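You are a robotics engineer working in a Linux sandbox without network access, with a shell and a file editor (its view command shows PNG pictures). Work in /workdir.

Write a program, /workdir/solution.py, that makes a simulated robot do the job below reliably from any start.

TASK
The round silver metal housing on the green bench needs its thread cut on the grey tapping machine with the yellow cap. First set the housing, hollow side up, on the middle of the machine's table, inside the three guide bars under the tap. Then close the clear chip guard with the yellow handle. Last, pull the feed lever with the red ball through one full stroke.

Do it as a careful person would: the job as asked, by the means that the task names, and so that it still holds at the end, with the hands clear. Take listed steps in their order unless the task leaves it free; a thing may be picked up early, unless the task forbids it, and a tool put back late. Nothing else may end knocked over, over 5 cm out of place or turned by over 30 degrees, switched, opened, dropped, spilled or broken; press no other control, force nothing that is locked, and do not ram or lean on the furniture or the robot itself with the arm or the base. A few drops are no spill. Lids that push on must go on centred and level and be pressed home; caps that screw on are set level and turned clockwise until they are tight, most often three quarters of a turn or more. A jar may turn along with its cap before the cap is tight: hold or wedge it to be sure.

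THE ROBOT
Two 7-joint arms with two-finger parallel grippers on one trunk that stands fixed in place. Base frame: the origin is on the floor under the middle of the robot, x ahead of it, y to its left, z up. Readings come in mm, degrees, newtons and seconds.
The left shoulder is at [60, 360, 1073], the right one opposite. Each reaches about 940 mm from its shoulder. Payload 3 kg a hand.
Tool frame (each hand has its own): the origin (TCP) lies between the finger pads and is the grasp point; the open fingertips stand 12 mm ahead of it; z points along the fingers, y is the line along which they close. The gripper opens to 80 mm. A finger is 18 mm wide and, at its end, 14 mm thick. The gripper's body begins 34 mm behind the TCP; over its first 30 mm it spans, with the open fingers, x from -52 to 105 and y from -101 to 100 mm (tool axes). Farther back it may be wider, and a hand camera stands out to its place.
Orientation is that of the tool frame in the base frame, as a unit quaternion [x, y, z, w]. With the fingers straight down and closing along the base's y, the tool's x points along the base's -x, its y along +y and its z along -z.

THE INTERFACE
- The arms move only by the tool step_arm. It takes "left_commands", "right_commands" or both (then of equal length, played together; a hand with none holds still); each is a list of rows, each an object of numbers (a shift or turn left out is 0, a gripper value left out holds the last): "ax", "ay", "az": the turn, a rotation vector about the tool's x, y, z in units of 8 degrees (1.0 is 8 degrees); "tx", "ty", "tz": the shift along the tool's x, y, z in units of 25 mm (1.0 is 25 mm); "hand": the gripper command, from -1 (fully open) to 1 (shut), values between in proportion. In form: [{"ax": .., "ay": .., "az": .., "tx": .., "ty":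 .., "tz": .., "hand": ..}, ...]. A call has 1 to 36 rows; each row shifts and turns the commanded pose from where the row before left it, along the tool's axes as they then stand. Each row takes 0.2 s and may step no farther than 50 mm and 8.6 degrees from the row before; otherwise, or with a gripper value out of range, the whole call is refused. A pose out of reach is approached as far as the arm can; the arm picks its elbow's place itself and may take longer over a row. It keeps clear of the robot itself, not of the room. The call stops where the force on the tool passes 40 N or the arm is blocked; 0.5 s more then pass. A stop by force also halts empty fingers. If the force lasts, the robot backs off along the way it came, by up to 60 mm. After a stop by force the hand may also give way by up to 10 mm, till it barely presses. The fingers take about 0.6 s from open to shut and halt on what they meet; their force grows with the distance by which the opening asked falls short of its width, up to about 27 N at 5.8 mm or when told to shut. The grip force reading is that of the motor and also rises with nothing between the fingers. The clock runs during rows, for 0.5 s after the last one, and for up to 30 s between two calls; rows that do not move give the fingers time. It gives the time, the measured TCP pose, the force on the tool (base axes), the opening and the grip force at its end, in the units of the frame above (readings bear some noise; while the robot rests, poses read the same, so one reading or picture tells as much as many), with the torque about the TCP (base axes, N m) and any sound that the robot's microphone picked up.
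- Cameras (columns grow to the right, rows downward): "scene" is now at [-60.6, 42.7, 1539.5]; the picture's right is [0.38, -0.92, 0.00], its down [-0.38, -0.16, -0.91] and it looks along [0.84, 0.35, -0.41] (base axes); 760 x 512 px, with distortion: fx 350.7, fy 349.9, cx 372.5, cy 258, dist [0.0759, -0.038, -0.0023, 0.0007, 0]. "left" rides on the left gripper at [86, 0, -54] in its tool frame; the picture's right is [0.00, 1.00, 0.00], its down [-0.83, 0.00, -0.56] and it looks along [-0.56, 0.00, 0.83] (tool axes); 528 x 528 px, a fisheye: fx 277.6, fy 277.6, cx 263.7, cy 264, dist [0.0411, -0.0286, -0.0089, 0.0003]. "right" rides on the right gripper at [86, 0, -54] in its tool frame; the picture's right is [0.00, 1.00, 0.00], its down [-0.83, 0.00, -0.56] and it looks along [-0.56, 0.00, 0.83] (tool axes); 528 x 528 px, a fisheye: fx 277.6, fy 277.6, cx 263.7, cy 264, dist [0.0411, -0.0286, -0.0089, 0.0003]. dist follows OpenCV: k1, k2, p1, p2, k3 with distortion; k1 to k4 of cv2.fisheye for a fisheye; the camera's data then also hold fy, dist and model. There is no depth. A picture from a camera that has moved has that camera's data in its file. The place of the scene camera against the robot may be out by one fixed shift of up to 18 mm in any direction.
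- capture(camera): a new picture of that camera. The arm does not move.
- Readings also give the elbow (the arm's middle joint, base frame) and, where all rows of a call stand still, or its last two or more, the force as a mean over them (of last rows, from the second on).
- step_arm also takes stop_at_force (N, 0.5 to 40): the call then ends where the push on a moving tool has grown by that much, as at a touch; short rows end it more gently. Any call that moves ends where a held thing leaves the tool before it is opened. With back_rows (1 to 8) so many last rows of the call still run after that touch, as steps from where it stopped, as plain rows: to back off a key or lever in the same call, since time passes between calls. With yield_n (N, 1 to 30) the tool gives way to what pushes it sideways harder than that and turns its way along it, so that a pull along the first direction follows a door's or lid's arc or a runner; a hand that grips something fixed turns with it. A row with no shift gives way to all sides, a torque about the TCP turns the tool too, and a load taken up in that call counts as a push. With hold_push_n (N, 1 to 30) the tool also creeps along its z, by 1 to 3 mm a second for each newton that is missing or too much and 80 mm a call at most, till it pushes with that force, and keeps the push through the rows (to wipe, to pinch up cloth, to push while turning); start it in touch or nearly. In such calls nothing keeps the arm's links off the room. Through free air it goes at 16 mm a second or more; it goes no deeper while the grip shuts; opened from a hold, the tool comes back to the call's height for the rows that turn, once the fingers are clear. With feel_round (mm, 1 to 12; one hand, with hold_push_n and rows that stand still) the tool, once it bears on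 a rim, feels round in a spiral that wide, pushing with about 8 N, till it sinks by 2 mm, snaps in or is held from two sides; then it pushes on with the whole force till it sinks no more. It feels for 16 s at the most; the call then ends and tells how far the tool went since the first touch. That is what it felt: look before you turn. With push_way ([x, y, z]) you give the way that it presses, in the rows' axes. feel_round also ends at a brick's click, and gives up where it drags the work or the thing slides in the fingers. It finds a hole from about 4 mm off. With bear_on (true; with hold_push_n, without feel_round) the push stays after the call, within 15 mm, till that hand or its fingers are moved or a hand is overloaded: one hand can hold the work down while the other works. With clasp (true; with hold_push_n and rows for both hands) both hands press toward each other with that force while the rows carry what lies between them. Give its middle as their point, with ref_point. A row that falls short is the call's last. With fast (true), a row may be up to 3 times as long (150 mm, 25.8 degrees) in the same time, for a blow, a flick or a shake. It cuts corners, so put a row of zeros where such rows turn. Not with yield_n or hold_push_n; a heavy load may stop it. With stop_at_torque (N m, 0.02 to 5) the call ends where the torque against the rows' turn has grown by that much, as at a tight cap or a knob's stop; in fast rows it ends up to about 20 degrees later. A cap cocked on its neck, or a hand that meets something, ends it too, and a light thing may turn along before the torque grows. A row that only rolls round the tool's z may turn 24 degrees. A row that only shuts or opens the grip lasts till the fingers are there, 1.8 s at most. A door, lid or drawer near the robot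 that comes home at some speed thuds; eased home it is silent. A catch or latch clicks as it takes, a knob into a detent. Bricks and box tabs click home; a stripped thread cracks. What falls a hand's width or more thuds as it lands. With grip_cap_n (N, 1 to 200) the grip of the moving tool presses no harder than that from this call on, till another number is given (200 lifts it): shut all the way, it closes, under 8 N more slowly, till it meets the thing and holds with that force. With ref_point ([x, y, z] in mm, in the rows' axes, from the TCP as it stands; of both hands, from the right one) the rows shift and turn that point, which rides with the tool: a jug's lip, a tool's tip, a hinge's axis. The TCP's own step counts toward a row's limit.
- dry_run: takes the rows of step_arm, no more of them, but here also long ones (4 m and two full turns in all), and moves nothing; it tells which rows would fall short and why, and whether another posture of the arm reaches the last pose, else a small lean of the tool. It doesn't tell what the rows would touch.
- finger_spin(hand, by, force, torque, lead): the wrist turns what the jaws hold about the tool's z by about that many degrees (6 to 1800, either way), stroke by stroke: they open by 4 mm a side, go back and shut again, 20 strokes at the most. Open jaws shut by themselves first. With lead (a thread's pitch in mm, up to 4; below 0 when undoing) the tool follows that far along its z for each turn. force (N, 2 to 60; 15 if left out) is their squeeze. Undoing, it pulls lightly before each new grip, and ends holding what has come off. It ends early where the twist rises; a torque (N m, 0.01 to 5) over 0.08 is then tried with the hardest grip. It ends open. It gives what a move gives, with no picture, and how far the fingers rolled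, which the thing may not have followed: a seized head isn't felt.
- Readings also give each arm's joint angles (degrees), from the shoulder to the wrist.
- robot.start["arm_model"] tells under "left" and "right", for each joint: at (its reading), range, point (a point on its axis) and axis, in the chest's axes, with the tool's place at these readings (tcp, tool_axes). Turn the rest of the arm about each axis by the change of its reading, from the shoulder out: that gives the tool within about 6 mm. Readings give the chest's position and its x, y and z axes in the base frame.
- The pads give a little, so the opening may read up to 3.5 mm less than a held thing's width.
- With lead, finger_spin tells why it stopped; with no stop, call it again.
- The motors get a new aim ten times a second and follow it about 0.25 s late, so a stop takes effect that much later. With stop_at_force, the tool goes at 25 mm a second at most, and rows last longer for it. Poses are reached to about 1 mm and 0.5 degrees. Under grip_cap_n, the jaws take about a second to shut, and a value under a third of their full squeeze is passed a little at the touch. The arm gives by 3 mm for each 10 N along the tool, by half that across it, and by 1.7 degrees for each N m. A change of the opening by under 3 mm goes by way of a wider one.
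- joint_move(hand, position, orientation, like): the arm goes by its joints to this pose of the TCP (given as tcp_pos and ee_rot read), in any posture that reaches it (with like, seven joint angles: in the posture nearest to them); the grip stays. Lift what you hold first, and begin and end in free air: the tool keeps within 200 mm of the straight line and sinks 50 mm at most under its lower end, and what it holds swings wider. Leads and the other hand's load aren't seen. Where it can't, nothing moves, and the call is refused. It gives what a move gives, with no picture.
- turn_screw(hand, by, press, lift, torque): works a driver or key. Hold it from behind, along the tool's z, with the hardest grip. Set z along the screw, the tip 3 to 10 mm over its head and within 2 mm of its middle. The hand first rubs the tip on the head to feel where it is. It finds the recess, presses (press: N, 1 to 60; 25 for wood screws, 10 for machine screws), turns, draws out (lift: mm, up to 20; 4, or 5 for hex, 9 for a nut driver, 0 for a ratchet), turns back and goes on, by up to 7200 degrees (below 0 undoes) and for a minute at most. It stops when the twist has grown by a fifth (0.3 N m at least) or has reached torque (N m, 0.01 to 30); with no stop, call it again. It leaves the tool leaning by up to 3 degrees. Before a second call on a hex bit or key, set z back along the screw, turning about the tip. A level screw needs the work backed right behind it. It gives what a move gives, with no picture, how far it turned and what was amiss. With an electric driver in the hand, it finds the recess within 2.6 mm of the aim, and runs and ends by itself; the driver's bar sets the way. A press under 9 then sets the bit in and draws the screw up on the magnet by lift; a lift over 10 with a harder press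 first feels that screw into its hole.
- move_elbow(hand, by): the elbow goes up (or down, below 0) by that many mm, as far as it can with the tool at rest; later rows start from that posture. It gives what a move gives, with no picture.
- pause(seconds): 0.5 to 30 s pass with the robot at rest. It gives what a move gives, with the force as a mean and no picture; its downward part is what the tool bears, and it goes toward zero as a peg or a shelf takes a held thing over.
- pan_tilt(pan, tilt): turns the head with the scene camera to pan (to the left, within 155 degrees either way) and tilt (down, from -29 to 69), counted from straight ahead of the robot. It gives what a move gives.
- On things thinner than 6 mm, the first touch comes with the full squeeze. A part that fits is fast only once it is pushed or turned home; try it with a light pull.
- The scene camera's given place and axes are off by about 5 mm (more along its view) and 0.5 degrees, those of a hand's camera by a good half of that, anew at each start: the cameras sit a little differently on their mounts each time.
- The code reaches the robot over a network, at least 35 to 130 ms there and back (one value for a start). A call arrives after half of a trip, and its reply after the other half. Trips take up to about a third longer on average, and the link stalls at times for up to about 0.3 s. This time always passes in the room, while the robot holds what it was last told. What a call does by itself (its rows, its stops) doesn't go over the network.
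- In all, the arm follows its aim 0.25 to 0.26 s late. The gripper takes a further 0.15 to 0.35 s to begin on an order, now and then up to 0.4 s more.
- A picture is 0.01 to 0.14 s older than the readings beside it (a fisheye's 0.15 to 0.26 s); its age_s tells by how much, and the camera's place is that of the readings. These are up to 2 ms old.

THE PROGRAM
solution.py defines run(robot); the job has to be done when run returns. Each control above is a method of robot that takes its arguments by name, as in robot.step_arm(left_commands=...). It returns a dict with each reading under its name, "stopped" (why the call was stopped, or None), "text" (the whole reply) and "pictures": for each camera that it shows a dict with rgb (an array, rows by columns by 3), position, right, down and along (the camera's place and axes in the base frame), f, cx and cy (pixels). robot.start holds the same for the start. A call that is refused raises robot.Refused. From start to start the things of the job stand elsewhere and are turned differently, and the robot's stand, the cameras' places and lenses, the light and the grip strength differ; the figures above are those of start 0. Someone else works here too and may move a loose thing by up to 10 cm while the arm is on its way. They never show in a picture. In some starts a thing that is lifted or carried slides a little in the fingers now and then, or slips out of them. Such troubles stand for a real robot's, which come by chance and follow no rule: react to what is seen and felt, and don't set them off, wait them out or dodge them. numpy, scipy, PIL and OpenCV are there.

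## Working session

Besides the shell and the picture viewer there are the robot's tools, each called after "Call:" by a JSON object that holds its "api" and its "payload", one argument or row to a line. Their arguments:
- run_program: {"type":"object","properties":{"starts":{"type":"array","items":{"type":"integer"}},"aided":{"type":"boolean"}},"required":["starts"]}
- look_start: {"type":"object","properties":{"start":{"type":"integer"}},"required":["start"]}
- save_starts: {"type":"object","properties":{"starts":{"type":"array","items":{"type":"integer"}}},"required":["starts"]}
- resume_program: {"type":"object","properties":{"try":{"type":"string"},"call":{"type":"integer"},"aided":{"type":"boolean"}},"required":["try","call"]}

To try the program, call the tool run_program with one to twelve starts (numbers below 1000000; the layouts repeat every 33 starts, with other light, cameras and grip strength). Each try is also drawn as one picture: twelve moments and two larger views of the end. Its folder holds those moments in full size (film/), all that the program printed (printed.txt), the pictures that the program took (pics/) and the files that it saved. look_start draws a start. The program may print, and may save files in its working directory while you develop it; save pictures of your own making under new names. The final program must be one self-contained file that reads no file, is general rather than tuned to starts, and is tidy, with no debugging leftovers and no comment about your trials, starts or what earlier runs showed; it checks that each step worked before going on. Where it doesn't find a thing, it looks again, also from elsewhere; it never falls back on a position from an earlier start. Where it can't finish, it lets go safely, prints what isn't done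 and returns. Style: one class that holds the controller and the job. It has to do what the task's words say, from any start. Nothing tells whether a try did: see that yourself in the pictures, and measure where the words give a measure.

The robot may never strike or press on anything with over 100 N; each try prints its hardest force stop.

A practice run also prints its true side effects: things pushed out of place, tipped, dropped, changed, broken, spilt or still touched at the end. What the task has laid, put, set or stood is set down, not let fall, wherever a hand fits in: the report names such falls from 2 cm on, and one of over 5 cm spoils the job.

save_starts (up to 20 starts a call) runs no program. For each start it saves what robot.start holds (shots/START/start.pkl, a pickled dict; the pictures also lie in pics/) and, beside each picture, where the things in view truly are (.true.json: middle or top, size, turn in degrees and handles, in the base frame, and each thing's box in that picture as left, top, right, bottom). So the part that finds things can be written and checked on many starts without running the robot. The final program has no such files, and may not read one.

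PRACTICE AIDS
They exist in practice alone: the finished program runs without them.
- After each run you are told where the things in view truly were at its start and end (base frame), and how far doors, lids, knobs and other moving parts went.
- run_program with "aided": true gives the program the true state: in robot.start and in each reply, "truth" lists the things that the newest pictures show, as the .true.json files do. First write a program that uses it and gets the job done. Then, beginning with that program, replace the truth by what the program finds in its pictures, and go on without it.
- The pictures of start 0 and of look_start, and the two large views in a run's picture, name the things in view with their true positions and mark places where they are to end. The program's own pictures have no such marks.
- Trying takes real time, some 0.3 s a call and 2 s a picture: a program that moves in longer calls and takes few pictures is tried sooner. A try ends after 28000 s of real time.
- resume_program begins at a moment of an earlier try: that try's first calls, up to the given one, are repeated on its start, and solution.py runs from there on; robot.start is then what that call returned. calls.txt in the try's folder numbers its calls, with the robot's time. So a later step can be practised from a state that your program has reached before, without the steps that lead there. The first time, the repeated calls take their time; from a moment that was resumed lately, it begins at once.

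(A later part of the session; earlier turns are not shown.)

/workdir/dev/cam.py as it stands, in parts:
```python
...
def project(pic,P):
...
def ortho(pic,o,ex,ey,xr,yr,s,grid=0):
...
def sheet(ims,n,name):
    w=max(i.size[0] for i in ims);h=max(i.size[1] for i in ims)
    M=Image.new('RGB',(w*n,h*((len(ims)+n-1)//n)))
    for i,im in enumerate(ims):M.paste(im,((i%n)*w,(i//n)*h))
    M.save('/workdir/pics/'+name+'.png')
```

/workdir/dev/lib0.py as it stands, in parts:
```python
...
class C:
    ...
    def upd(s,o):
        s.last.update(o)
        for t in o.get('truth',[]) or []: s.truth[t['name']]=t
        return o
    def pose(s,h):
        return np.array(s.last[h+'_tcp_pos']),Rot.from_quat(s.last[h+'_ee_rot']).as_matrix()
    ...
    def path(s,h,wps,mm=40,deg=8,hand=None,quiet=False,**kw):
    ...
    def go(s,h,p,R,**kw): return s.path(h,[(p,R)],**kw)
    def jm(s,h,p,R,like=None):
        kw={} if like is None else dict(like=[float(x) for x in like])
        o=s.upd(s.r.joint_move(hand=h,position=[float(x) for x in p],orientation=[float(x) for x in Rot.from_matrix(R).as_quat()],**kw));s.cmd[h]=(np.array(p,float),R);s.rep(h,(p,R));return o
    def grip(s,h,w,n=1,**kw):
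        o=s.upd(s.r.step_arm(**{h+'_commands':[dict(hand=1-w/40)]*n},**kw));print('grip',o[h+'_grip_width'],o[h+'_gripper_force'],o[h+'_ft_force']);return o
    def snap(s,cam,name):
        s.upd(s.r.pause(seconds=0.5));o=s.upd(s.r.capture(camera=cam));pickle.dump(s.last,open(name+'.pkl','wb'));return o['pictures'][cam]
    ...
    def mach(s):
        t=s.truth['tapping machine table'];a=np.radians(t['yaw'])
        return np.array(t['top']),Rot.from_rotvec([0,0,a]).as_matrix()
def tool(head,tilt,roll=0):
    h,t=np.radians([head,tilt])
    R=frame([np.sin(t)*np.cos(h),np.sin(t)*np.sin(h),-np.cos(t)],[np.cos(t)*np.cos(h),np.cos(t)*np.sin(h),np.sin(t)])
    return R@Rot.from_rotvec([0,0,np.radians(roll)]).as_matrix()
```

```bash
cd /workdir; for d in $(ls -d runs/* | tail -3); do echo $d; grep '#' $d/log.txt; done
```

```text
runs/007_start16
# a daz 0 tilt 20 z 825.0 shut r 117.3 t 50.9 dz -6.0 yaw 113 tilt 0 w 0.0 G 27.8 Fz 0.6 | up r 117.2 t 51.5 dz -30.4 yaw 113 tilt 0 w 0.0 G 28.0 Fz -0.2 | late r 117.2 t 51.5 dz -30.4 yaw 113 tilt 0 w 0.0 G 27.9 Fz 0.2 |
# b daz 0 tilt 20 z 834.6 shut r 47.8 t 0.4 dz -15.6 yaw 113 tilt 0 w 3.7 G 40.2 Fz 0.3 | up r 47.1 t -0.8 dz -15.3 yaw 112 tilt 0 w 3.7 G 39.7 Fz -3.0 | late r 46.8 t 0.1 dz -15.3 yaw 112 tilt 0 w 3.7 G 40.3 Fz -3.1 |
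# b daz 0 tilt 20 z 834.8 shut r 47.7 t -1.0 dz -15.5 yaw 113 tilt 0 w 3.8 G 39.7 Fz -0.2 | up r 47.1 t -1.1 dz -15.5 yaw 112 tilt 0 w 3.8 G 40.4 Fz -3.0 | late r 47.1 t -1.1 dz -15.6 yaw 112 tilt 0 w 3.8 G 40.1 Fz -3.6 |
# c daz 0 tilt 30 z 835.0 shut r 47.8 t -0.4 dz -16.0 yaw 113 tilt 0 w 3.7 G 39.6 Fz 0.1 | up r 46.9 t -0.5 dz -16.2 yaw 113 tilt 0 w 3.7 G 40.1 Fz -3.0 | late r 46.9 t -0.5 dz -16.2 yaw 113 tilt 0 w 3.7 G 39.5 Fz -3.1 |
# c daz 0 tilt 30 z 834.9 shut r 47.3 t -0.1 dz -16.0 yaw 112 tilt 0 w 3.8 G 40.3 Fz -0.1 | up r 48.1 t -0.1 dz -16.3 yaw 112 tilt 0 w 3.8 G 40.1 Fz -3.7 | late r 48.1 t -0.1 dz -16.3 yaw 112 tilt 0 w 3.8 G 40.1 Fz -3.0 |
# c daz 0 tilt 30 z 835.0 shut r 47.1 t -0.8 dz -16.9 yaw 113 tilt 0 w 3.5 G 39.9 Fz 0.0 | up r 48.0 t -1.4 dz -17.1 yaw 112 tilt 0 w 3.5 G 40.0 Fz -3.0 | late r 48.0 t -1.4 dz -17.2 yaw 112 tilt 0 w 3.5 G 39.9 Fz -3.4 |
# d daz 0 tilt 0 z 832.3 shut r 47.5 t -0.6 dz -13.2 yaw 113 tilt 0 w 3.6 G 39.6 Fz -0.7 | up r 47.9 t -0.6 dz -13.2 yaw 113 tilt 0 w 3.6 G 40.1 Fz -4.1 | late r 47.9 t -0.6 dz -13.3 yaw 113 tilt 0 w 3.6 G 40.1 Fz -3.5 |
# d daz 0 tilt 0 z 832.3 shut r 47.8 t -1.1 dz -12.6 yaw 112 tilt 0 w 3.7 G 39.6 Fz 0.2 | up r 48.1 t -0.4 dz -13.2 yaw 113 tilt 1 w 3.7 G 39.9 Fz -2.7 | late r 48.0 t -0.5 dz -13.2 yaw 113 tilt 1 w 3.7 G 40.2 Fz -3.2 |
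# e daz 22.5 tilt 25 z 835.0 shut r 49.2 t 2.4 dz -16.0 yaw 137 tilt 0 w 8.3 G 40.3 Fz 0.3 | up r 48.7 t 2.2 dz -16.5 yaw 137 tilt 0 w 8.3 G 39.6 Fz -3.3 | late r 48.7 t 2.2 dz -16.5 yaw 137 tilt 0 w 8.3 G 40.4 Fz -2.9 |
# e daz 22.5 tilt 25 z 835.0 shut r 49.5 t 2.1 dz -15.9 yaw 137 tilt 0 w 8.5 G 40.3 Fz -0.4 | up r 49.1 t 1.7 dz -16.2 yaw 137 tilt 0 w 8.5 G 40.0 Fz -3.5 | late r 49.0 t 1.8 dz -16.1 yaw 137 tilt 0 w 8.5 G 40.0 Fz -2.7 |
runs/007_start37
# a daz 0 tilt 20 z 834.5 shut r 47.5 t 0.1 dz -15.6 yaw 247 tilt 0 w 3.7 G 43.2 Fz 2.9 | up r 47.2 t -0.6 dz -15.6 yaw 247 tilt 0 w 3.7 G 42.9 Fz -2.9 | late r 47.2 t -0.6 dz -15.6 yaw 247 tilt 0 w 3.7 G 42.7 Fz -2.4 |
# b daz 0 tilt 20 z 834.7 shut r 47.9 t 0.8 dz -15.2 yaw 247 tilt 0 w 3.5 G 42.5 Fz 1.0 | up r 47.3 t 0.4 dz -15.5 yaw 247 tilt 0 w 3.5 G 43.1 Fz -3.7 | late r 47.4 t 0.3 dz -15.5 yaw 247 tilt 0 w 3.5 G 43.2 Fz -3.7 |
# b daz 0 tilt 20 z 834.6 shut r 47.8 t 0.2 dz -15.8 yaw 247 tilt 0 w 3.8 G 42.9 Fz 1.7 | up r 48.3 t -0.6 dz -16.1 yaw 248 tilt 0 w 3.8 G 43.3 Fz -3.4 | late r 47.8 t 0.3 dz -16.1 yaw 248 tilt 0 w 3.8 G 42.9 Fz -2.7 |
# c daz 0 tilt 30 z 835.2 shut r 47.2 t -1.7 dz -16.4 yaw 248 tilt 0 w 3.7 G 43.0 Fz -0.3 | up r 47.1 t -0.8 dz -16.9 yaw 248 tilt 0 w 3.7 G 42.9 Fz -2.3 | late r 47.1 t -0.8 dz -16.9 yaw 248 tilt 0 w 3.7 G 43.2 Fz -3.4 |
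# c daz 0 tilt 30 z 835.0 shut r 48.0 t 0.5 dz -16.2 yaw 248 tilt 0 w 3.6 G 43.3 Fz 1.3 | up r 47.2 t -0.2 dz -16.9 yaw 248 tilt 0 w 3.6 G 43.2 Fz -2.7 | late r 47.2 t -0.2 dz -16.9 yaw 248 tilt 0 w 3.6 G 43.1 Fz -2.7 |
# c daz 0 tilt 30 z 835.4 shut r 48.3 t -0.2 dz -15.0 yaw 248 tilt 0 w 3.5 G 43.0 Fz 0.6 | up r 47.8 t -0.4 dz -15.5 yaw 248 tilt 0 w 3.5 G 42.9 Fz -2.5 | late r 47.8 t -0.4 dz -15.5 yaw 248 tilt 0 w 3.5 G 43.2 Fz -3.8 |
# d daz 0 tilt 0 z 832.3 shut r 47.7 t -0.5 dz -13.4 yaw 247 tilt 0 w 3.8 G 43.5 Fz 2.7 | up r 47.7 t -0.8 dz -13.9 yaw 247 tilt 1 w 3.8 G 43.3 Fz -2.9 | late r 47.7 t -0.8 dz -13.9 yaw 247 tilt 1 w 3.8 G 42.7 Fz -2.7 |
# d daz 0 tilt 0 z 832.2 shut r 47.7 t -0.7 dz -13.2 yaw 247 tilt 0 w 3.7 G 43.0 Fz 0.0 | up r 47.5 t -1.3 dz -13.5 yaw 247 tilt 0 w 3.7 G 43.1 Fz -3.0 | late r 47.5 t -1.3 dz -13.5 yaw 247 tilt 0 w 3.7 G 42.9 Fz -2.7 |
# e daz 22.5 tilt 25 z 834.8 shut r 49.2 t 2.7 dz -16.0 yaw 274 tilt 0 w 8.2 G 42.6 Fz -0.4 | up r 49.4 t 2.4 dz -16.3 yaw 274 tilt 0 w 8.2 G 43.6 Fz -2.8 | late r 49.4 t 2.4 dz -16.3 yaw 274 tilt 0 w 8.2 G 43.2 Fz -2.5 |
# e daz 22.5 tilt 25 z 834.9 shut r 49.1 t 2.6 dz -15.6 yaw 272 tilt 0 w 8.4 G 42.8 Fz -0.7 | up r 49.4 t 2.3 dz -16.1 yaw 272 tilt 0 w 8.4 G 43.4 Fz -3.4 | late r 49.4 t 2.3 dz -16.1 yaw 272 tilt 0 w 8.4 G 43.1 Fz -2.8 |
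runs/007_start4
# a daz 0 tilt 20 z 825.4 shut r 106.0 t 59.0 dz -6.6 yaw 247 tilt 0 w 0.0 G 17.2 Fz -0.6 | up r 108.1 t 58.8 dz -30.4 yaw 247 tilt 0 w 0.0 G 17.6 Fz -0.6 | late r 108.1 t 58.8 dz -30.5 yaw 247 tilt 0 w 0.0 G 16.6 Fz 0.0 |
# b daz 0 tilt 20 z 834.7 shut r 47.7 t 0.7 dz -15.5 yaw 248 tilt 0 w 3.7 G 22.2 Fz 0.4 | up r 47.3 t 1.1 dz -15.5 yaw 248 tilt 0 w 3.7 G 23.1 Fz -2.9 | late r 47.3 t 1.1 dz -15.5 yaw 248 tilt 0 w 3.7 G 23.5 Fz -3.3 |
# b daz 0 tilt 20 z 834.7 shut r 47.8 t -1.1 dz -16.3 yaw 248 tilt 0 w 3.5 G 23.4 Fz 0.8 | up r 47.8 t -1.7 dz -16.3 yaw 247 tilt 0 w 3.5 G 22.7 Fz -3.2 | late r 47.8 t -1.7 dz -16.3 yaw 247 tilt 0 w 3.5 G 22.8 Fz -3.3 |
# c daz 0 tilt 30 z 835.1 shut r 47.7 t -0.7 dz -16.9 yaw 247 tilt 0 w 3.7 G 22.6 Fz -0.1 | up r 46.9 t -0.9 dz -16.9 yaw 247 tilt 0 w 3.7 G 23.5 Fz -2.4 | late r 46.9 t -0.9 dz -16.9 yaw 247 tilt 0 w 3.7 G 23.1 Fz -3.6 |
# c daz 0 tilt 30 z 835.0 shut r 47.7 t 0.0 dz -16.7 yaw 248 tilt 0 w 3.6 G 23.0 Fz 0.3 | up r 47.6 t -0.0 dz -17.4 yaw 248 tilt 0 w 3.6 G 22.7 Fz -3.6 | late r 47.5 t -0.1 dz -17.4 yaw 248 tilt 0 w 3.6 G 23.2 Fz -3.0 |
# c daz 0 tilt 30 z 835.3 shut r 48.0 t -1.1 dz -16.0 yaw 248 tilt 0 w 3.5 G 23.1 Fz -0.5 | up r 47.3 t -1.2 dz -16.3 yaw 248 tilt 0 w 3.5 G 23.0 Fz -2.5 | late r 47.4 t -1.1 dz -16.3 yaw 248 tilt 0 w 3.5 G 23.3 Fz -2.5 |
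# d daz 0 tilt 0 z 832.4 shut r 47.6 t -1.3 dz -13.0 yaw 248 tilt 0 w 3.6 G 23.1 Fz -0.1 | up r 47.9 t -1.7 dz -13.3 yaw 247 tilt 0 w 3.6 G 22.8 Fz -3.4 | late r 47.9 t -1.7 dz -13.3 yaw 247 tilt 0 w 3.6 G 23.0 Fz -3.2 |
# d daz 0 tilt 0 z 832.1 shut r 47.5 t 0.4 dz -12.5 yaw 248 tilt 0 w 3.6 G 22.9 Fz -0.5 | up r 46.8 t -0.2 dz -28.4 yaw 247 tilt 2 w 3.3 G 22.9 Fz -3.0 | late r 46.8 t -0.2 dz -29.4 yaw 247 tilt 3 w 3.3 G 23.2 Fz -3.6 |
# e daz 22.5 tilt 25 z 835.1 shut r 49.5 t 2.0 dz -15.0 yaw 274 tilt 0 w 8.5 G 22.6 Fz -1.0 | up r 49.1 t 2.8 dz -15.3 yaw 274 tilt 0 w 8.5 G 22.8 Fz -3.6 | late r 49.1 t 2.8 dz -15.4 yaw 274 tilt 0 w 8.5 G 23.0 Fz -2.8 |
# e daz 22.5 tilt 25 z 835.0 shut r 49.0 t 1.9 dz -15.9 yaw 272 tilt 0 w 8.3 G 23.0 Fz 0.0 | up r 48.5 t 2.1 dz -16.5 yaw 272 tilt 0 w 8.3 G 22.8 Fz -2.9 | late r 48.5 t 2.1 dz -16.6 yaw 272 tilt 0 w 8.3 G 23.3 Fz -2.7 |
```

```bash
cd /workdir; for d in runs/007_start16 runs/007_start37; do grep -n -A1 STOP $d/log.txt | grep -v "changed by" | grep -A1 STOP | cut -c1-150; done; cat > dev/data.py <<'E'
import pickle, json, glob, numpy as np, os
def start(i):
    s=pickle.load(open(f'/workdir/shots/{i}/start.pkl','rb'));T={}
    for f in glob.glob(f'/workdir/shots/{i}/pics/*.true.json'):
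        for t in json.load(open(f))['things']: T[t['name']]=t
    t=T['tapping machine table'];a=np.radians(t['yaw'])
    M=np.array([[np.cos(a),-np.sin(a),0],[np.sin(a),np.cos(a),0],[0,0,1]])
    return s,np.array(t['top']),M,T
E
python3 - <<'E'
import sys;sys.path.insert(0,'dev')
from cam import *;from data import *
ims=[]
for i in (0,2,6,7,9,10,12,17,19):
    s,o,M,T=start(i)
    ims.append(ortho(s['pictures']['scene'],o-[0,0,35],M[:,1],-M[:,0],(-550,550),(-450,150),.48,100))
sheet(ims,3,'a')
E
```

```text
5:STOP stopped in row 8 (right hand): the force on the tool passed its limit 
6-# b daz 0 tilt 20 z 834.8 shut r 47.7 t -1.0 dz -15.5 yaw 113 tilt 0 w 3.8 G 39.7 Fz -0.2 | up r 47.1 t -1.1 dz -15.5 yaw 112 tilt 0 w 3.8 G 40.4 Fz
2:STOP stopped in row 8 (right hand): the force on the tool passed its limit 
3-# a daz 0 tilt 20 z 834.5 shut r 47.5 t 0.1 dz -15.6 yaw 247 tilt 0 w 3.7 G 43.2 Fz 2.9 | up r 47.2 t -0.6 dz -15.6 yaw 247 tilt 0 w 3.7 G 42.9 Fz -
```

View /workdir/pics/a.png

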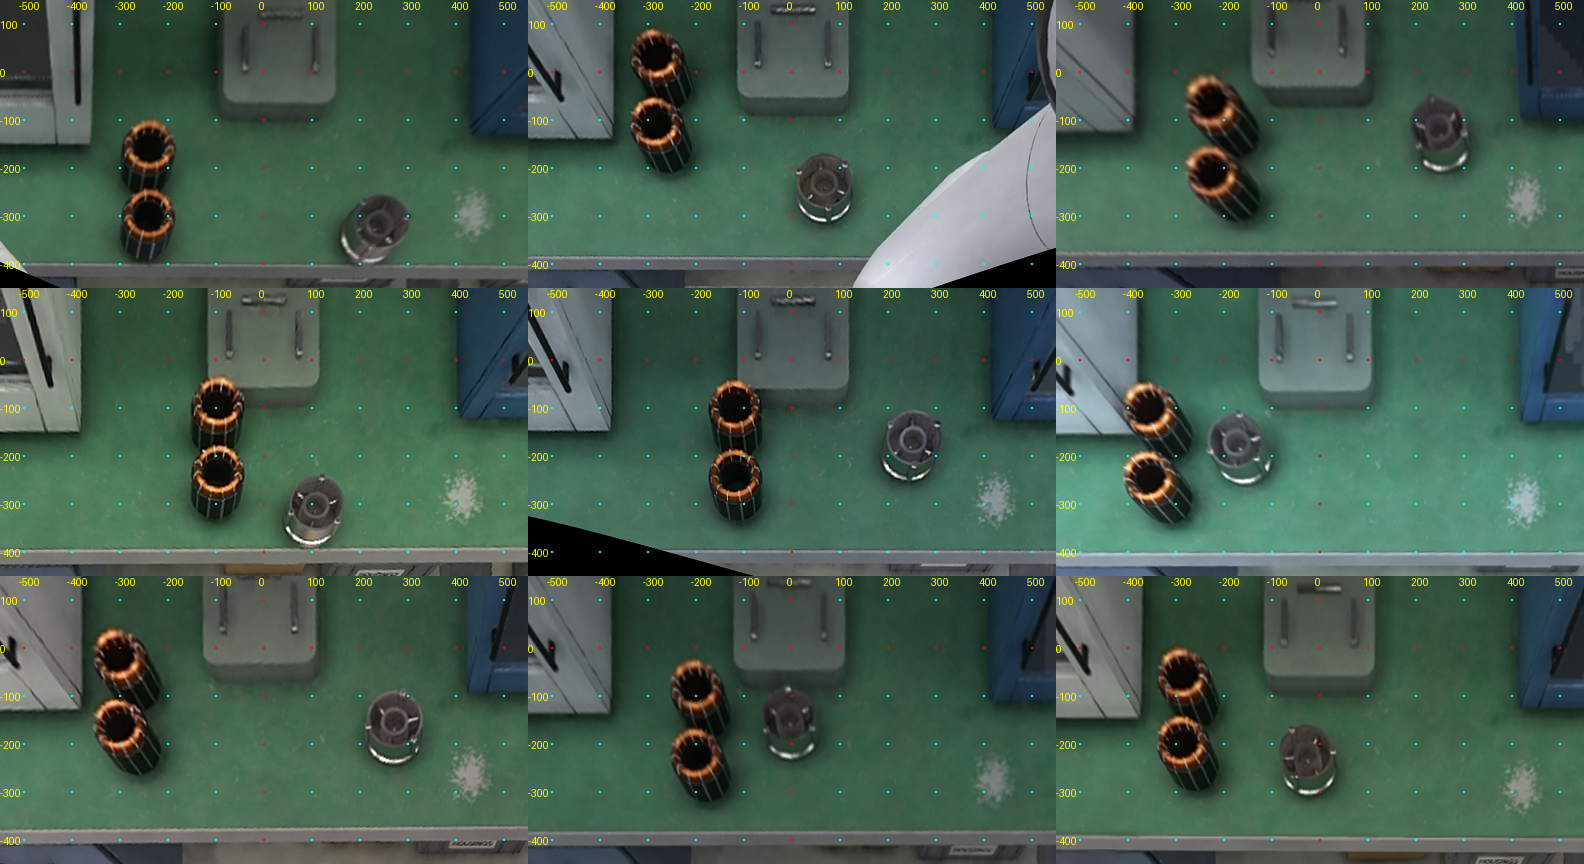

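```bash
cd /workdir; cat > dev/kin2.py <<'E'
import numpy as np
from scipy.spatial.transform import Rotation as Rot
def chain(m,q,chest=np.array([0,0,1073.])):
    q=np.atleast_2d(q);n=len(q);R=np.tile(np.eye(3),(n,1,1));p=np.tile(chest,(n,1));P=[];A=[]
    for i in range(7):
        a=np.array(m['axis'][i]);a=a/np.linalg.norm(a);c=np.array(m['point'][i])
        P.append(R@c+p);A.append(R@a)
        K=np.cross(np.eye(3),a);t=np.radians(q[:,i]-m['at'][i])[:,None,None]
        R=R@(np.eye(3)+np.sin(t)*K+(1-np.cos(t))*(K@K));p=P[-1]-R@c
    return R@np.array(m['tcp'])+p,R@np.array(m['tool_axes']).T,np.stack(P,1),np.stack(A,1)
def step(m,q,p1,R1,gain=0,W=None):
    p,R,P,A=chain(m,q)
    J=np.concatenate([np.cross(A,p[:,None]-P)/300,A],2).transpose(0,2,1)
    e=np.concatenate([(p1-p)/300,Rot.from_matrix(R1@R.transpose(0,2,1)).as_rotvec()],1)
    W=np.ones(7) if W is None else W
    Jt=(J*W).transpose(0,2,1)
    dq=(Jt@np.linalg.solve(J@Jt+1e-4*np.eye(6),e[...,None]))[...,0]
    return q+np.degrees(dq)
E
python3 - <<'E'
import sys;sys.path.insert(0,'dev')
from cam import *;from data import *;from kin2 import *
np.set_printoptions(precision=1,suppress=True,linewidth=150)
s,o,M,T=start(4);m=s['arm_model']['right']
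d='runs/003_start4/';q=np.array([s['right_joint angles']])
for n in ['h1','h2','h3','m1','m2','m3','m4','m5']:
    r=pickle.load(open(d+n+'.pkl','rb'));p1=np.array(r['right_tcp_pos']);R1=Rot.from_quat(r['right_ee_rot']).as_matrix()
    p,R,_,_=chain(m,q);p=p[0];R=R[0];rv=Rot.from_matrix(R.T@R1).as_rotvec()
    for t in np.linspace(0,1,40): q=step(m,q,p+(p1-p)*t,R@Rot.from_rotvec(rv*t).as_matrix())
    print(n,q[0],r['right_joint angles']);q=np.array([r['right_joint angles']])
def balls(m,q,side):
    p,R,P,A=chain(m,q);p,R,P,A=p[0],R[0],P[0],A[0]
    H=[(0,y,-56,25) for y in (-78,-26,26,78)]+[(0,y,-95,33) for y in (-72,0,72)]+[(-35,0,-72,22),(94,0,-66,22),(55,0,-88,12),(0,0,-135,48),(0,62*side,-128,30),(0,0,-190,50),(0,0,-240,50)]
    B=[(p+R@np.array(h[:3]),h[3]) for h in H]
    W=P[5];a=A[5]*side;f=(P[3]-W);up=np.array(A[4])*np.sign(A[4]@f)
    B+=[(W,55),(W+82*a,50),(W+up*80+85*a,32),(W+up*150+70*a,35),(W+up*230,58),(W+up*300,62),(P[3]+40*A[3],65),(P[3]-40*A[3],65)]
    return B
ims=[]
for r,mm in [(pickle.load(open('runs/004_start4/t35.pkl','rb')),s['arm_model']),(pickle.load(open('runs/004_start4/s2.pkl','rb')),s['arm_model']),(pickle.load(open('runs/004_start4/t65.pkl','rb')),s['arm_model']),(start(9)[0],start(9)[0]['arm_model'])]:
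    pic=r['pictures']['scene'];im=pic['rgb'].copy()
    for h,side in (('left',1),('right',-1)):
        for c,rad in balls(mm[h],np.array(r[h+'_joint angles']),side):
            u,v=project(pic,c)
            if u>-1000: cv2.circle(im,(int(u),int(v)),int(rad*350/((c-pic['position'])@pic['along'])),(255,0,0),1)
    ims.append(Image.fromarray(im))
sheet(ims,2,'a')
E
```

```text
h1 [ 11.9  10.3  -4.8 125.    1.2  44.7   6.4] [11.0, 10.3, -3.8, 125.0, 1.0, 44.7, 6.5]
h2 [ 10.7  17.7  -3.5 126.1   1.8  36.3   5.9] [10.6, 17.8, -3.4, 126.0, 1.8, 36.3, 5.9]
h3 [ 7.8 35.6 -2.8 89.2  3.9 79.   3.6] [7.7, 35.6, -2.7, 89.1, 3.8, 79.1, 3.6]
m1 [ 37.4  12.4  -8.8 124.  -36.1  20.9  60.7] [29.5, 12.4, -0.8, 123.6, -39.3, 21.9, 62.8]
m2 [ 29.5  30.1  -4.6 111.7 -43.7  15.   66.4] [29.6, 30.2, -4.6, 111.7, -43.6, 15.0, 66.3]
m3 [-47.6  33.7  57.  125.3 -28.3  14.1 -19.8] [-47.1, 33.4, 56.6, 125.4, -27.0, 14.0, -20.8]
m4 [-74.3  24.8  91.2 116.4 -13.8  38.6 -24.9] [-74.3, 24.8, 91.2, 116.5, -13.8, 38.5, -24.9]
m5 [-58.3  45.2  79.7 102.9 -18.1  47.1 -48.7] [-58.2, 44.9, 79.5, 102.9, -17.7, 47.0, -48.9]
```

View /workdir/pics/a.png

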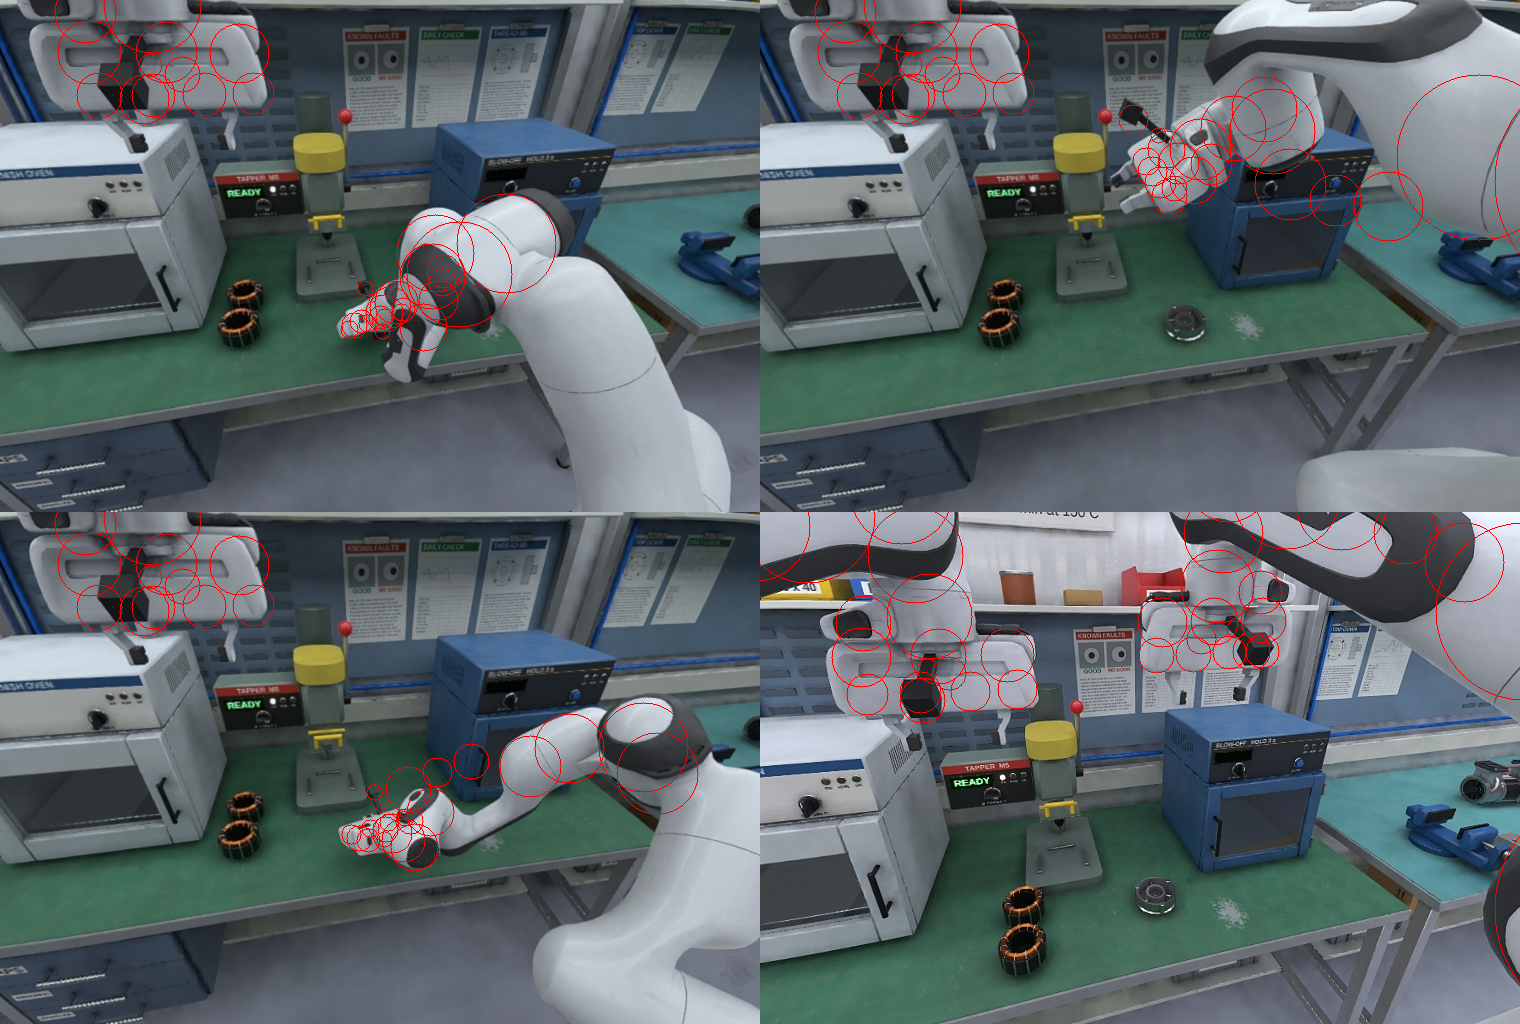

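```bash
cd /workdir; cat dev/lib0.py > solution.py; cat >> solution.py <<'E'
def run(robot):
    import sys;sys.stdout=open('log.txt','w',buffering=1)
    c=C(robot);h='right';o,M=c.mach();W=lambda x,y,z:o+M@np.array([x,y,z],float)
    def ang(n): return c.truth['tapping machine '+n]['now']
    def st(tag):
        r=c.upd(robot.pause(seconds=.5));print(tag,'tcp',M.T@(c.pose(h)[0]-o),'F',M.T@r[h+'_ft_force'],'w',r[h+'_grip_width'],'H',M.T@(c.H()[0]-o),c.H()[1:],'guard',ang('chip guard'),'lever',ang('feed lever'),[l for l in r['text'].split('\n') if 'sound' in l])
    def snd(r): print([l for l in r['text'].split('\n') if 'sound' in l or 'hear' in l],[k for k in r if 'sound' in k])
    H=np.array(c.H()[0]);az=300;n=np.array([np.cos(np.radians(az)),np.sin(np.radians(az)),0]);R=tool(az+90,33)
    G=H+48*n;G[2]=838
    c.jm(h,G+[0,0,120],R,like=[-20,20,20,130,0,20,-165])
    c.go(h,G+[0,0,30],R,hand=1-22/40);c.snap(h,'g0');st('hover')
    c.go(h,G,R,mm=5,stop_at_force=4)
    c.go(h,G-[0,0,6],R,mm=1,stop_at_force=3);st('floor');G[2]=c.pose(h)[0][2]+1;c.go(h,G,R)
    c.grip(h,0);c.go(h,G+[0,0,15],R,mm=5);c.snap(h,'g1');st('lift')
    P=lambda x,z:W(x,0,0)*[1,1,0]+48*n+[0,0,G[2]+z]
    c.go(h,P(190,15),R,mm=25);c.snap(h,'c1')
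    c.go(h,P(190,47),R,mm=10);c.snap(h,'c2');c.snap('scene','c2s')
    c.go(h,P(55,47),R,mm=12);c.snap(h,'c3');c.snap('scene','c3s');st('over')
    c.go(h,P(55,30),R,mm=1.5,stop_at_force=3);st('down')
    c.grip(h,20,3);c.snap(h,'c4');st('open')
    c.path(h,[(P(55,35+25),R),(P(130,35+40),R)],mm=12)
    R=tool(0,50)
    c.go(h,W(170,0,90),R,hand=1-36/40);c.snap(h,'p0');st('look')
    c.go(h,W(140,0,24),R);c.snap(h,'p1')
    c.go(h,W(85,0,24),R,mm=5,stop_at_force=12);c.snap(h,'p2');st('push')
    c.go(h,W(64,0,24),R,mm=4,stop_at_force=12);c.snap(h,'p3');st('push');c.snap('scene','p3s')
    c.go(h,W(95,0,35),R);c.snap(h,'p4');st('pushed')
    c.path(h,[(W(230,0,70),R),(W(240,0,300),R)],hand=1);c.snap(h,'d0')
    z=np.array([-np.sin(np.radians(50)),0,-np.cos(np.radians(50))]);x=np.array([z[2],0,-z[0]])
    bar=lambda a:np.array([62+90.5*np.cos(np.radians(a-69.5)),0,230+90.5*np.sin(np.radians(a-69.5))])
    c.go(h,W(*(bar(100)+30*x+0*z)),R);c.snap(h,'d1');st('above')
    for a in (100,92,84,76,68,60):
        c.go(h,W(*(bar(a)+15*x+0*z)),R,mm=5,stop_at_force=15,quiet=True);st(a)
    c.snap(h,'d2')
    c.path(h,[(W(*(bar(60)+22*x)),R),(W(*(bar(60)+22*x-28*z)),R),(W(*(bar(60)-28*z)),R)],mm=10)
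    for a in (60,45,30,15,5,0,-4):
        r=c.go(h,W(*(bar(a)-18*z)),R,mm=4,stop_at_force=8,quiet=True);snd(r);st(a)
    c.snap(h,'d3');c.snap('scene','d3s')
    c.go(h,W(200,0,190),R);c.snap(h,'d4');st('closed')
    R=tool(0,75)
    ball=lambda a:np.array([-30+190.4*np.sin(np.radians(a+15)),70,285+190.4*np.cos(np.radians(a+15))])
    c.path(h,[(W(230,70,400),R),(W(*(ball(0)+[90,0,24])),R)],hand=-1);c.snap(h,'l0')
    c.go(h,W(*ball(0)),R,mm=10);c.snap(h,'l1');c.grip(h,0);st('ball')
    for a in list(range(10,91,10))+[94,97,100,103]:
        r=c.go(h,W(*ball(a)),tool(0,75),mm=8,stop_at_force=25,quiet=True);snd(r);st(a)
        if a in (50,100,103):c.snap(h,'l%d'%a);c.snap('scene','ls%d'%a)
    c.path(h,[(W(*ball(a)),R) for a in range(95,-1,-5)]);st('back');c.snap('scene','ls0')
    c.grip(h,80,3);c.go(h,W(250,70,480),R);st('end');c.snap('scene','e1');robot.pause(seconds=5);c.snap('scene','e2');print(c.truth)
E
```

```text
(no output)
```

Call:
{"api": "run_program", "payload": {
  "starts": [37],
  "aided": true
}}

```text
start 37: the program ran to its end; ended at 178 s after 158 calls; force stops 5, the hardest at 40 N; side effects: casting tipped; casting was dropped, not set down; bare bearing housing was let fall 23 cm into its place; picture: runs/008_start37/film.png
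truly, at the start (base frame, mm): bare bearing housing middle [611.0, -292.0, 820.0], turned 48.0 degrees; tapping machine table top [875.0, -50.0, 835.0], turned 180.0 degrees; tapping machine chip guard middle [756.0, -50.0, 1083.0], turned to 100.0 degrees (shut 0.0, open 100.0); tapping machine feed lever middle [876.0, -120.0, 1227.0], turned to -0.0 degrees (shut 0.0, open 100.0)
truly, at the end (base frame, mm): bare bearing housing middle [627.0, 4.0, 856.0], turned -176.0 degrees; tapping machine table top [875.0, -50.0, 835.0], turned 180.0 degrees; tapping machine chip guard middle [805.0, -50.0, 1006.0], turned to -0.0 degrees (shut 0.0, open 100.0); tapping machine feed lever middle [876.0, -120.0, 1227.0], turned to -0.0 degrees (shut 0.0, open 100.0); tapping machine quill middle [875.0, -50.0, 1075.0], slid to 0.0 (shut 0.0, open 85.0); tapping machine power switch middle [832.0, 113.0, 1107.0], turned to 90.0 degrees (shut 0.0, open 90.0); tapping machine tap middle [875.0, -50.0, 983.0], turned to 145419.5 degrees (shut 0.0, open 360.0)
truly, parts that move: tapping machine chip guard turns from 0 (shut) to 100 (open) degrees: 100 at the start, -0 to 100 on the way, -0 at the end; tapping machine feed lever turns from 0 (shut) to 100 (open) degrees: -0 at the start, -0 to -0 on the way, -0 at the end; blow-off cabinet power switch turns from 0 (shut) to 90 (open) degrees: 0 at the start, 0 to 0 on the way, 0 at the end; blow-off cabinet door turns from 0 (shut) to 105 (open) degrees: 0 at the start, 0 to 0 on the way, 0 at the end; tapping machine tap turns from 0 (shut) to 360 (open) degrees: 0 at the start, -132.1 to 145420 on the way, 145420 at the end; tapping machine quill slides from 0 (shut) to 85 (open) mm: -0 at the start, -0 to -0 on the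 way, 0 at the end; tapping machine power switch turns from 0 (shut) to 90 (open) degrees: 90 at the start, 90 to 90 on the way, 90 at the end
```

```bash
cd /workdir; d=$(ls -d runs/* | tail -1); echo $d; grep -v '^\[\] \[\]' $d/log.txt | grep -v '^right' | cut -c1-170 | tr -s ' '
```

```text
runs/008_start37
hover tcp [240.1 282.8 34. ] F [ 0.9 -0.9 0.2] w 21.9 H [264. 242. -15.] (48.0, 0) guard 100.0 lever -0.0 []
STOP stopped in row 6 (right hand): the force on the tool changed by as muc
floor tcp [239.5 283.9 0.2] F [-0.2 0.3 0.1] w 22.2 H [264. 242. -15.] (48.0, 0) guard 100.0 lever -0.0 []
grip 3.5 43.3 [1.3, -0.4, -0.2]
lift tcp [239.7 283.9 15.5] F [-0. 0.5 -3. ] w 3.5 H [267. 245. -1.] (52.0, 0) guard 100.0 lever -0.0 []
over tcp [28.6 44.8 47.1] F [-3.9 6.2 -4.4] w 3.5 H [55. 5. 32.] (52.0, 1) guard 100.0 lever -0.0 []
STOP stopped in row 4 (right hand): the force on the tool changed by as muc
down tcp [27.6 44.9 46.8] F [-1.2 1. -3.3] w 3.5 H [54. 5. 32.] (52.0, 1) guard 100.0 lever -0.0 []
grip 19.7 0.0 [1.3, -0.7, 0.5]
open tcp [27.8 45. 47. ] F [-1.7 1.2 0.4] w 19.7 H [53. 7. 20.] (51.0, 0) guard 100.0 lever -0.0 []
STOP stopped in row 8 (right hand): the force on the tool passed its limit 
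STOP stopped in row 2 (right hand): the force on the tool passed its limit 
look tcp [80. 40.9 72.9] F [ 0.1 -0.3 0.1] w 20.0 H [62. 0. 20.] (43.0, 0) guard 100.0 lever -0.0 []
STOP stopped in row 4 (right hand): the force on the tool passed its limit 
STOP stopped in row 4 (right hand): the force on the tool changed by as muc
push tcp [118.1 11.9 52.2] F [ 0.7 -0.2 0.1] w 20.1 H [ 77. -20. 23.] (47.0, 8) guard 100.0 lever -0.0 []
STOP stopped in row 7 (right hand): the force on the tool changed by as muc
push tcp [101.7 7. 46.3] F [-1.2 -0.6 4.3] w 20.1 H [ 70. -32. 24.] (50.0, 6) guard 100.0 lever -0.0 []
STOP stopped in row 1 (right hand): the force on the tool passed its limit 
pushed tcp [95.2 1.5 42.6] F [-0. 0.3 0.2] w 20.1 H [ 70. -38. 24.] (59.0, 8) guard 100.0 lever -0.0 []
STOP stopped in row 3 (right hand): the held thing left the tool; the comma
above tcp [179.8 0.8 299.3] F [0.7 0.3 0.4] w 0.1 H [248. -54. 21.] (-176.0, 90) guard 90.7 lever -0.0 []
100 tcp [130.2 -0.3 287.3] F [0.4 0.9 0.2] w 0.1 H [248. -54. 21.] (-176.0, 90) guard 90.7 lever -0.0 []
92 tcp [136.5 -0.9 276.8] F [ 0.3 0.3 -0.9] w 0.1 H [248. -54. 21.] (-176.0, 90) guard 90.7 lever -0.0 []
84 tcp [138.8 -0.4 265.3] F [0.1 0.3 0.2] w 0.1 H [248. -54. 21.] (-176.0, 90) guard 85.2 lever -0.0 []
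76 tcp [141.6 -0.8 252.9] F [-0.8 -0.2 -0.2] w 0.1 H [248. -54. 21.] (-176.0, 90) guard 76.8 lever -0.0 []
68 tcp [141.9 -0.6 240.6] F [-0.1 0.7 0.7] w 0.1 H [248. -54. 21.] (-176.0, 90) guard 69.4 lever -0.0 []
60 tcp [140.3 -0.3 227.5] F [-2.5 1. 1.2] w 0.1 H [248. -54. 21.] (-176.0, 90) guard 61.4 lever -0.0 []
60 tcp [165.4 -0.5 227.3] F [ 2.7 -0.4 -0.5] w 0.1 H [248. -54. 21.] (-176.0, 90) guard 60.0 lever -0.0 []
45 tcp [156.9 -0.8 204.7] F [-1.3 0.3 0.1] w 0.1 H [248. -54. 21.] (-176.0, 90) guard 44.3 lever -0.0 []
30 tcp [145.2 0.3 184.9] F [ 0.6 0. -0.4] w 0.1 H [248. -54. 21.] (-176.0, 90) guard 29.8 lever -0.0 []
15 tcp [127.8 -0.3 169.6] F [0.2 0.4 0.7] w 0.1 H [248. -54. 21.] (-176.0, 90) guard 15.1 lever -0.0 []
5 tcp [113.7 -0.2 161.1] F [0.5 0.4 0.3] w 0.1 H [248. -54. 21.] (-176.0, 90) guard 4.8 lever -0.0 []
['heard: thud'] []
0 tcp [107.2 -0.2 158.2] F [1. 0.1 0.2] w 0.1 H [248. -54. 21.] (-176.0, 90) guard -0.0 lever -0.0 []
STOP stopped in row 2 (right hand): the force on the tool changed by as muc
-4 tcp [107.3 -0.3 158. ] F [0.9 0.6 2.9] w 0.1 H [248. -54. 21.] (-176.0, 90) guard -0.0 lever -0.0 []
closed tcp [199.9 -1. 189.9] F [ 0.2 -1.4 -0.2] w 0.1 H [248. -54. 21.] (-176.0, 90) guard -0.0 lever -0.0 []
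grip 12.0 43.1 [1.7, -0.4, -0.8]
ball tcp [ 16.3 70.4 461.6] F [ 0.2 -0.3 -0.2] w 12.1 H [248. -54. 21.] (-176.0, 90) guard -0.0 lever -0.0 []
10 tcp [ 46.7 70.5 450.7] F [ 0.4 0.2 -0.8] w 12.1 H [248. -54. 21.] (-176.0, 90) guard -0.0 lever -0.0 []
20 tcp [ 76.3 70.1 434.4] F [-0.7 -1.2 0.3] w 12.1 H [248. -54. 21.] (-176.0, 90) guard -0.0 lever -0.0 []
30 tcp [102. 70.6 413. ] F [ 0.6 0.2 -0.3] w 12.1 H [248. -54. 21.] (-176.0, 90) guard -0.0 lever -0.0 []
40 tcp [123.4 69.3 388.7] F [-0.5 -0. -0.8] w 12.1 H [248. -54. 21.] (-176.0, 90) guard -0.0 lever -0.0 []
50 tcp [139.8 70.3 360.1] F [ 1.1 -0.2 0.5] w 12.1 H [248. -54. 21.] (-176.0, 90) guard -0.0 lever -0.0 []
60 tcp [151. 70.1 328.5] F [-0.3 -0.4 -0.1] w 12.1 H [248. -54. 21.] (-176.0, 90) guard -0.0 lever -0.0 []
70 tcp [156.6 70.3 295.6] F [-0. 0.3 0.1] w 12.1 H [248. -54. 21.] (-176.0, 90) guard -0.0 lever -0.0 []
80 tcp [158. 70.4 262. ] F [0.1 0.3 0.4] w 12.1 H [248. -54. 21.] (-176.0, 90) guard -0.0 lever -0.0 []
90 tcp [152.4 69.9 229.4] F [ 0.1 -0.4 0. ] w 12.1 H [248. -54. 21.] (-176.0, 90) guard -0.0 lever -0.0 []
94 tcp [148.9 70.6 217.4] F [-1.3 -0. -0.7] w 12.1 H [248. -54. 21.] (-176.0, 90) guard -0.0 lever -0.0 []
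97 tcp [145.4 70.6 208.5] F [ 0.6 0.1 -0.7] w 12.1 H [248. -54. 21.] (-176.0, 90) guard -0.0 lever -0.0 []
100 tcp [141.8 70.6 198.6] F [ 0.4 0.4 -0.4] w 12.1 H [248. -54. 21.] (-176.0, 90) guard -0.0 lever -0.0 []
103 tcp [138. 70.2 190.2] F [ 0.5 -0.1 -0.7] w 12.1 H [248. -54. 21.] (-176.0, 90) guard -0.0 lever -0.0 []
back tcp [ 16.1 70.5 461.7] F [ 0.6 -0.6 -3.2] w 12.3 H [248. -54. 21.] (-176.0, 90) guard -0.0 lever -0.0 []
grip 80.0 0.0 [-0.5, -0.6, -0.2]
end tcp [246.5 70.2 474.2] F [1.2 0.6 0.2] w 80.0 H [248. -54. 21.] (-176.0, 90) guard -0.0 lever -0.0 []
{'bare bearing housing': {'name': 'bare bearing housing', 'centre': [627.0, 4.0, 856.0], 'size': [114.0, 114.0, 40.0], 'yaw': -176.0, 'tilt': 90, 'foot_top_z': [789.0, 92
```

```bash
cd /workdir; python3 - <<'E'
import sys;sys.path.insert(0,'dev')
from cam import *
d='runs/008_start37/'
L=lambda n,c='right':pickle.load(open(d+n+'.pkl','rb'))['pictures'][c]
I=lambda n,c='right':Image.fromarray(L(n,c)['rgb']).resize((396,396))
S=lambda n:Image.fromarray(L(n,'scene')['rgb']).crop((200,80,464,344)).resize((396,396))
ims=[I('c2'),I('c3'),S('c3s'),I('p0'),I('d1'),I('d3'),I('l0'),I('l1'),I('l50'),S('ls50'),S('ls0'),S('e2')]
sheet(ims,4,'a')
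E
grep -n '^right' runs/008_start37/log.txt | tail -5 | cut -c1-200
```

```text
63:right [ 676.   -49.3 1024.9] err [ 1.   0.7 -0.1] 0.4 q [86.0, 33.1, -62.8, 121.8, -9.2, -1.1, -131.3] F [-0.2, -0.7, -0.3] [0.01, 0.02, 0.01] w 0.1 33.1
65:right [ 765.3 -119.6 1329.6] err [-0.4  0.4  1.7] 0.2 q [83.7, 26.9, -77.6, 100.8, -11.7, -0.3, -140.9] F [0.4, 0.2, -0.2] [0.02, 0.01, 0.01] w 79.8 0.1
66:right [ 857.7 -120.2 1302.9] err [ 2.  -0.2 -1. ] 0.2 q [51.9, 35.5, -49.7, 79.4, -8.1, 2.9, -144.3] F [0.5, -0.7, -0.1] [-0.01, 0.02, -0.01] w 79.8 0.0
95:right [ 858.4 -120.5 1296.5] err [ 2.7 -0.5 -7.4] 0.4 q [51.7, 35.7, -49.6, 79.6, -9.6, 2.9, -143.0] F [-2.9, 1.9, -1.6] [0.03, 0.0, 0.05] w 12.4 0.9
98:right [ 629.  -120.3 1308.2] err [ 4.  -0.3 -6.8] 0.4 q [129.6, 34.0, -117.7, 128.5, -14.9, -4.5, -134.5] F [0.7, -0.4, 0.3] [-0.02, -0.01, -0.03] w 80.0 0.1
```

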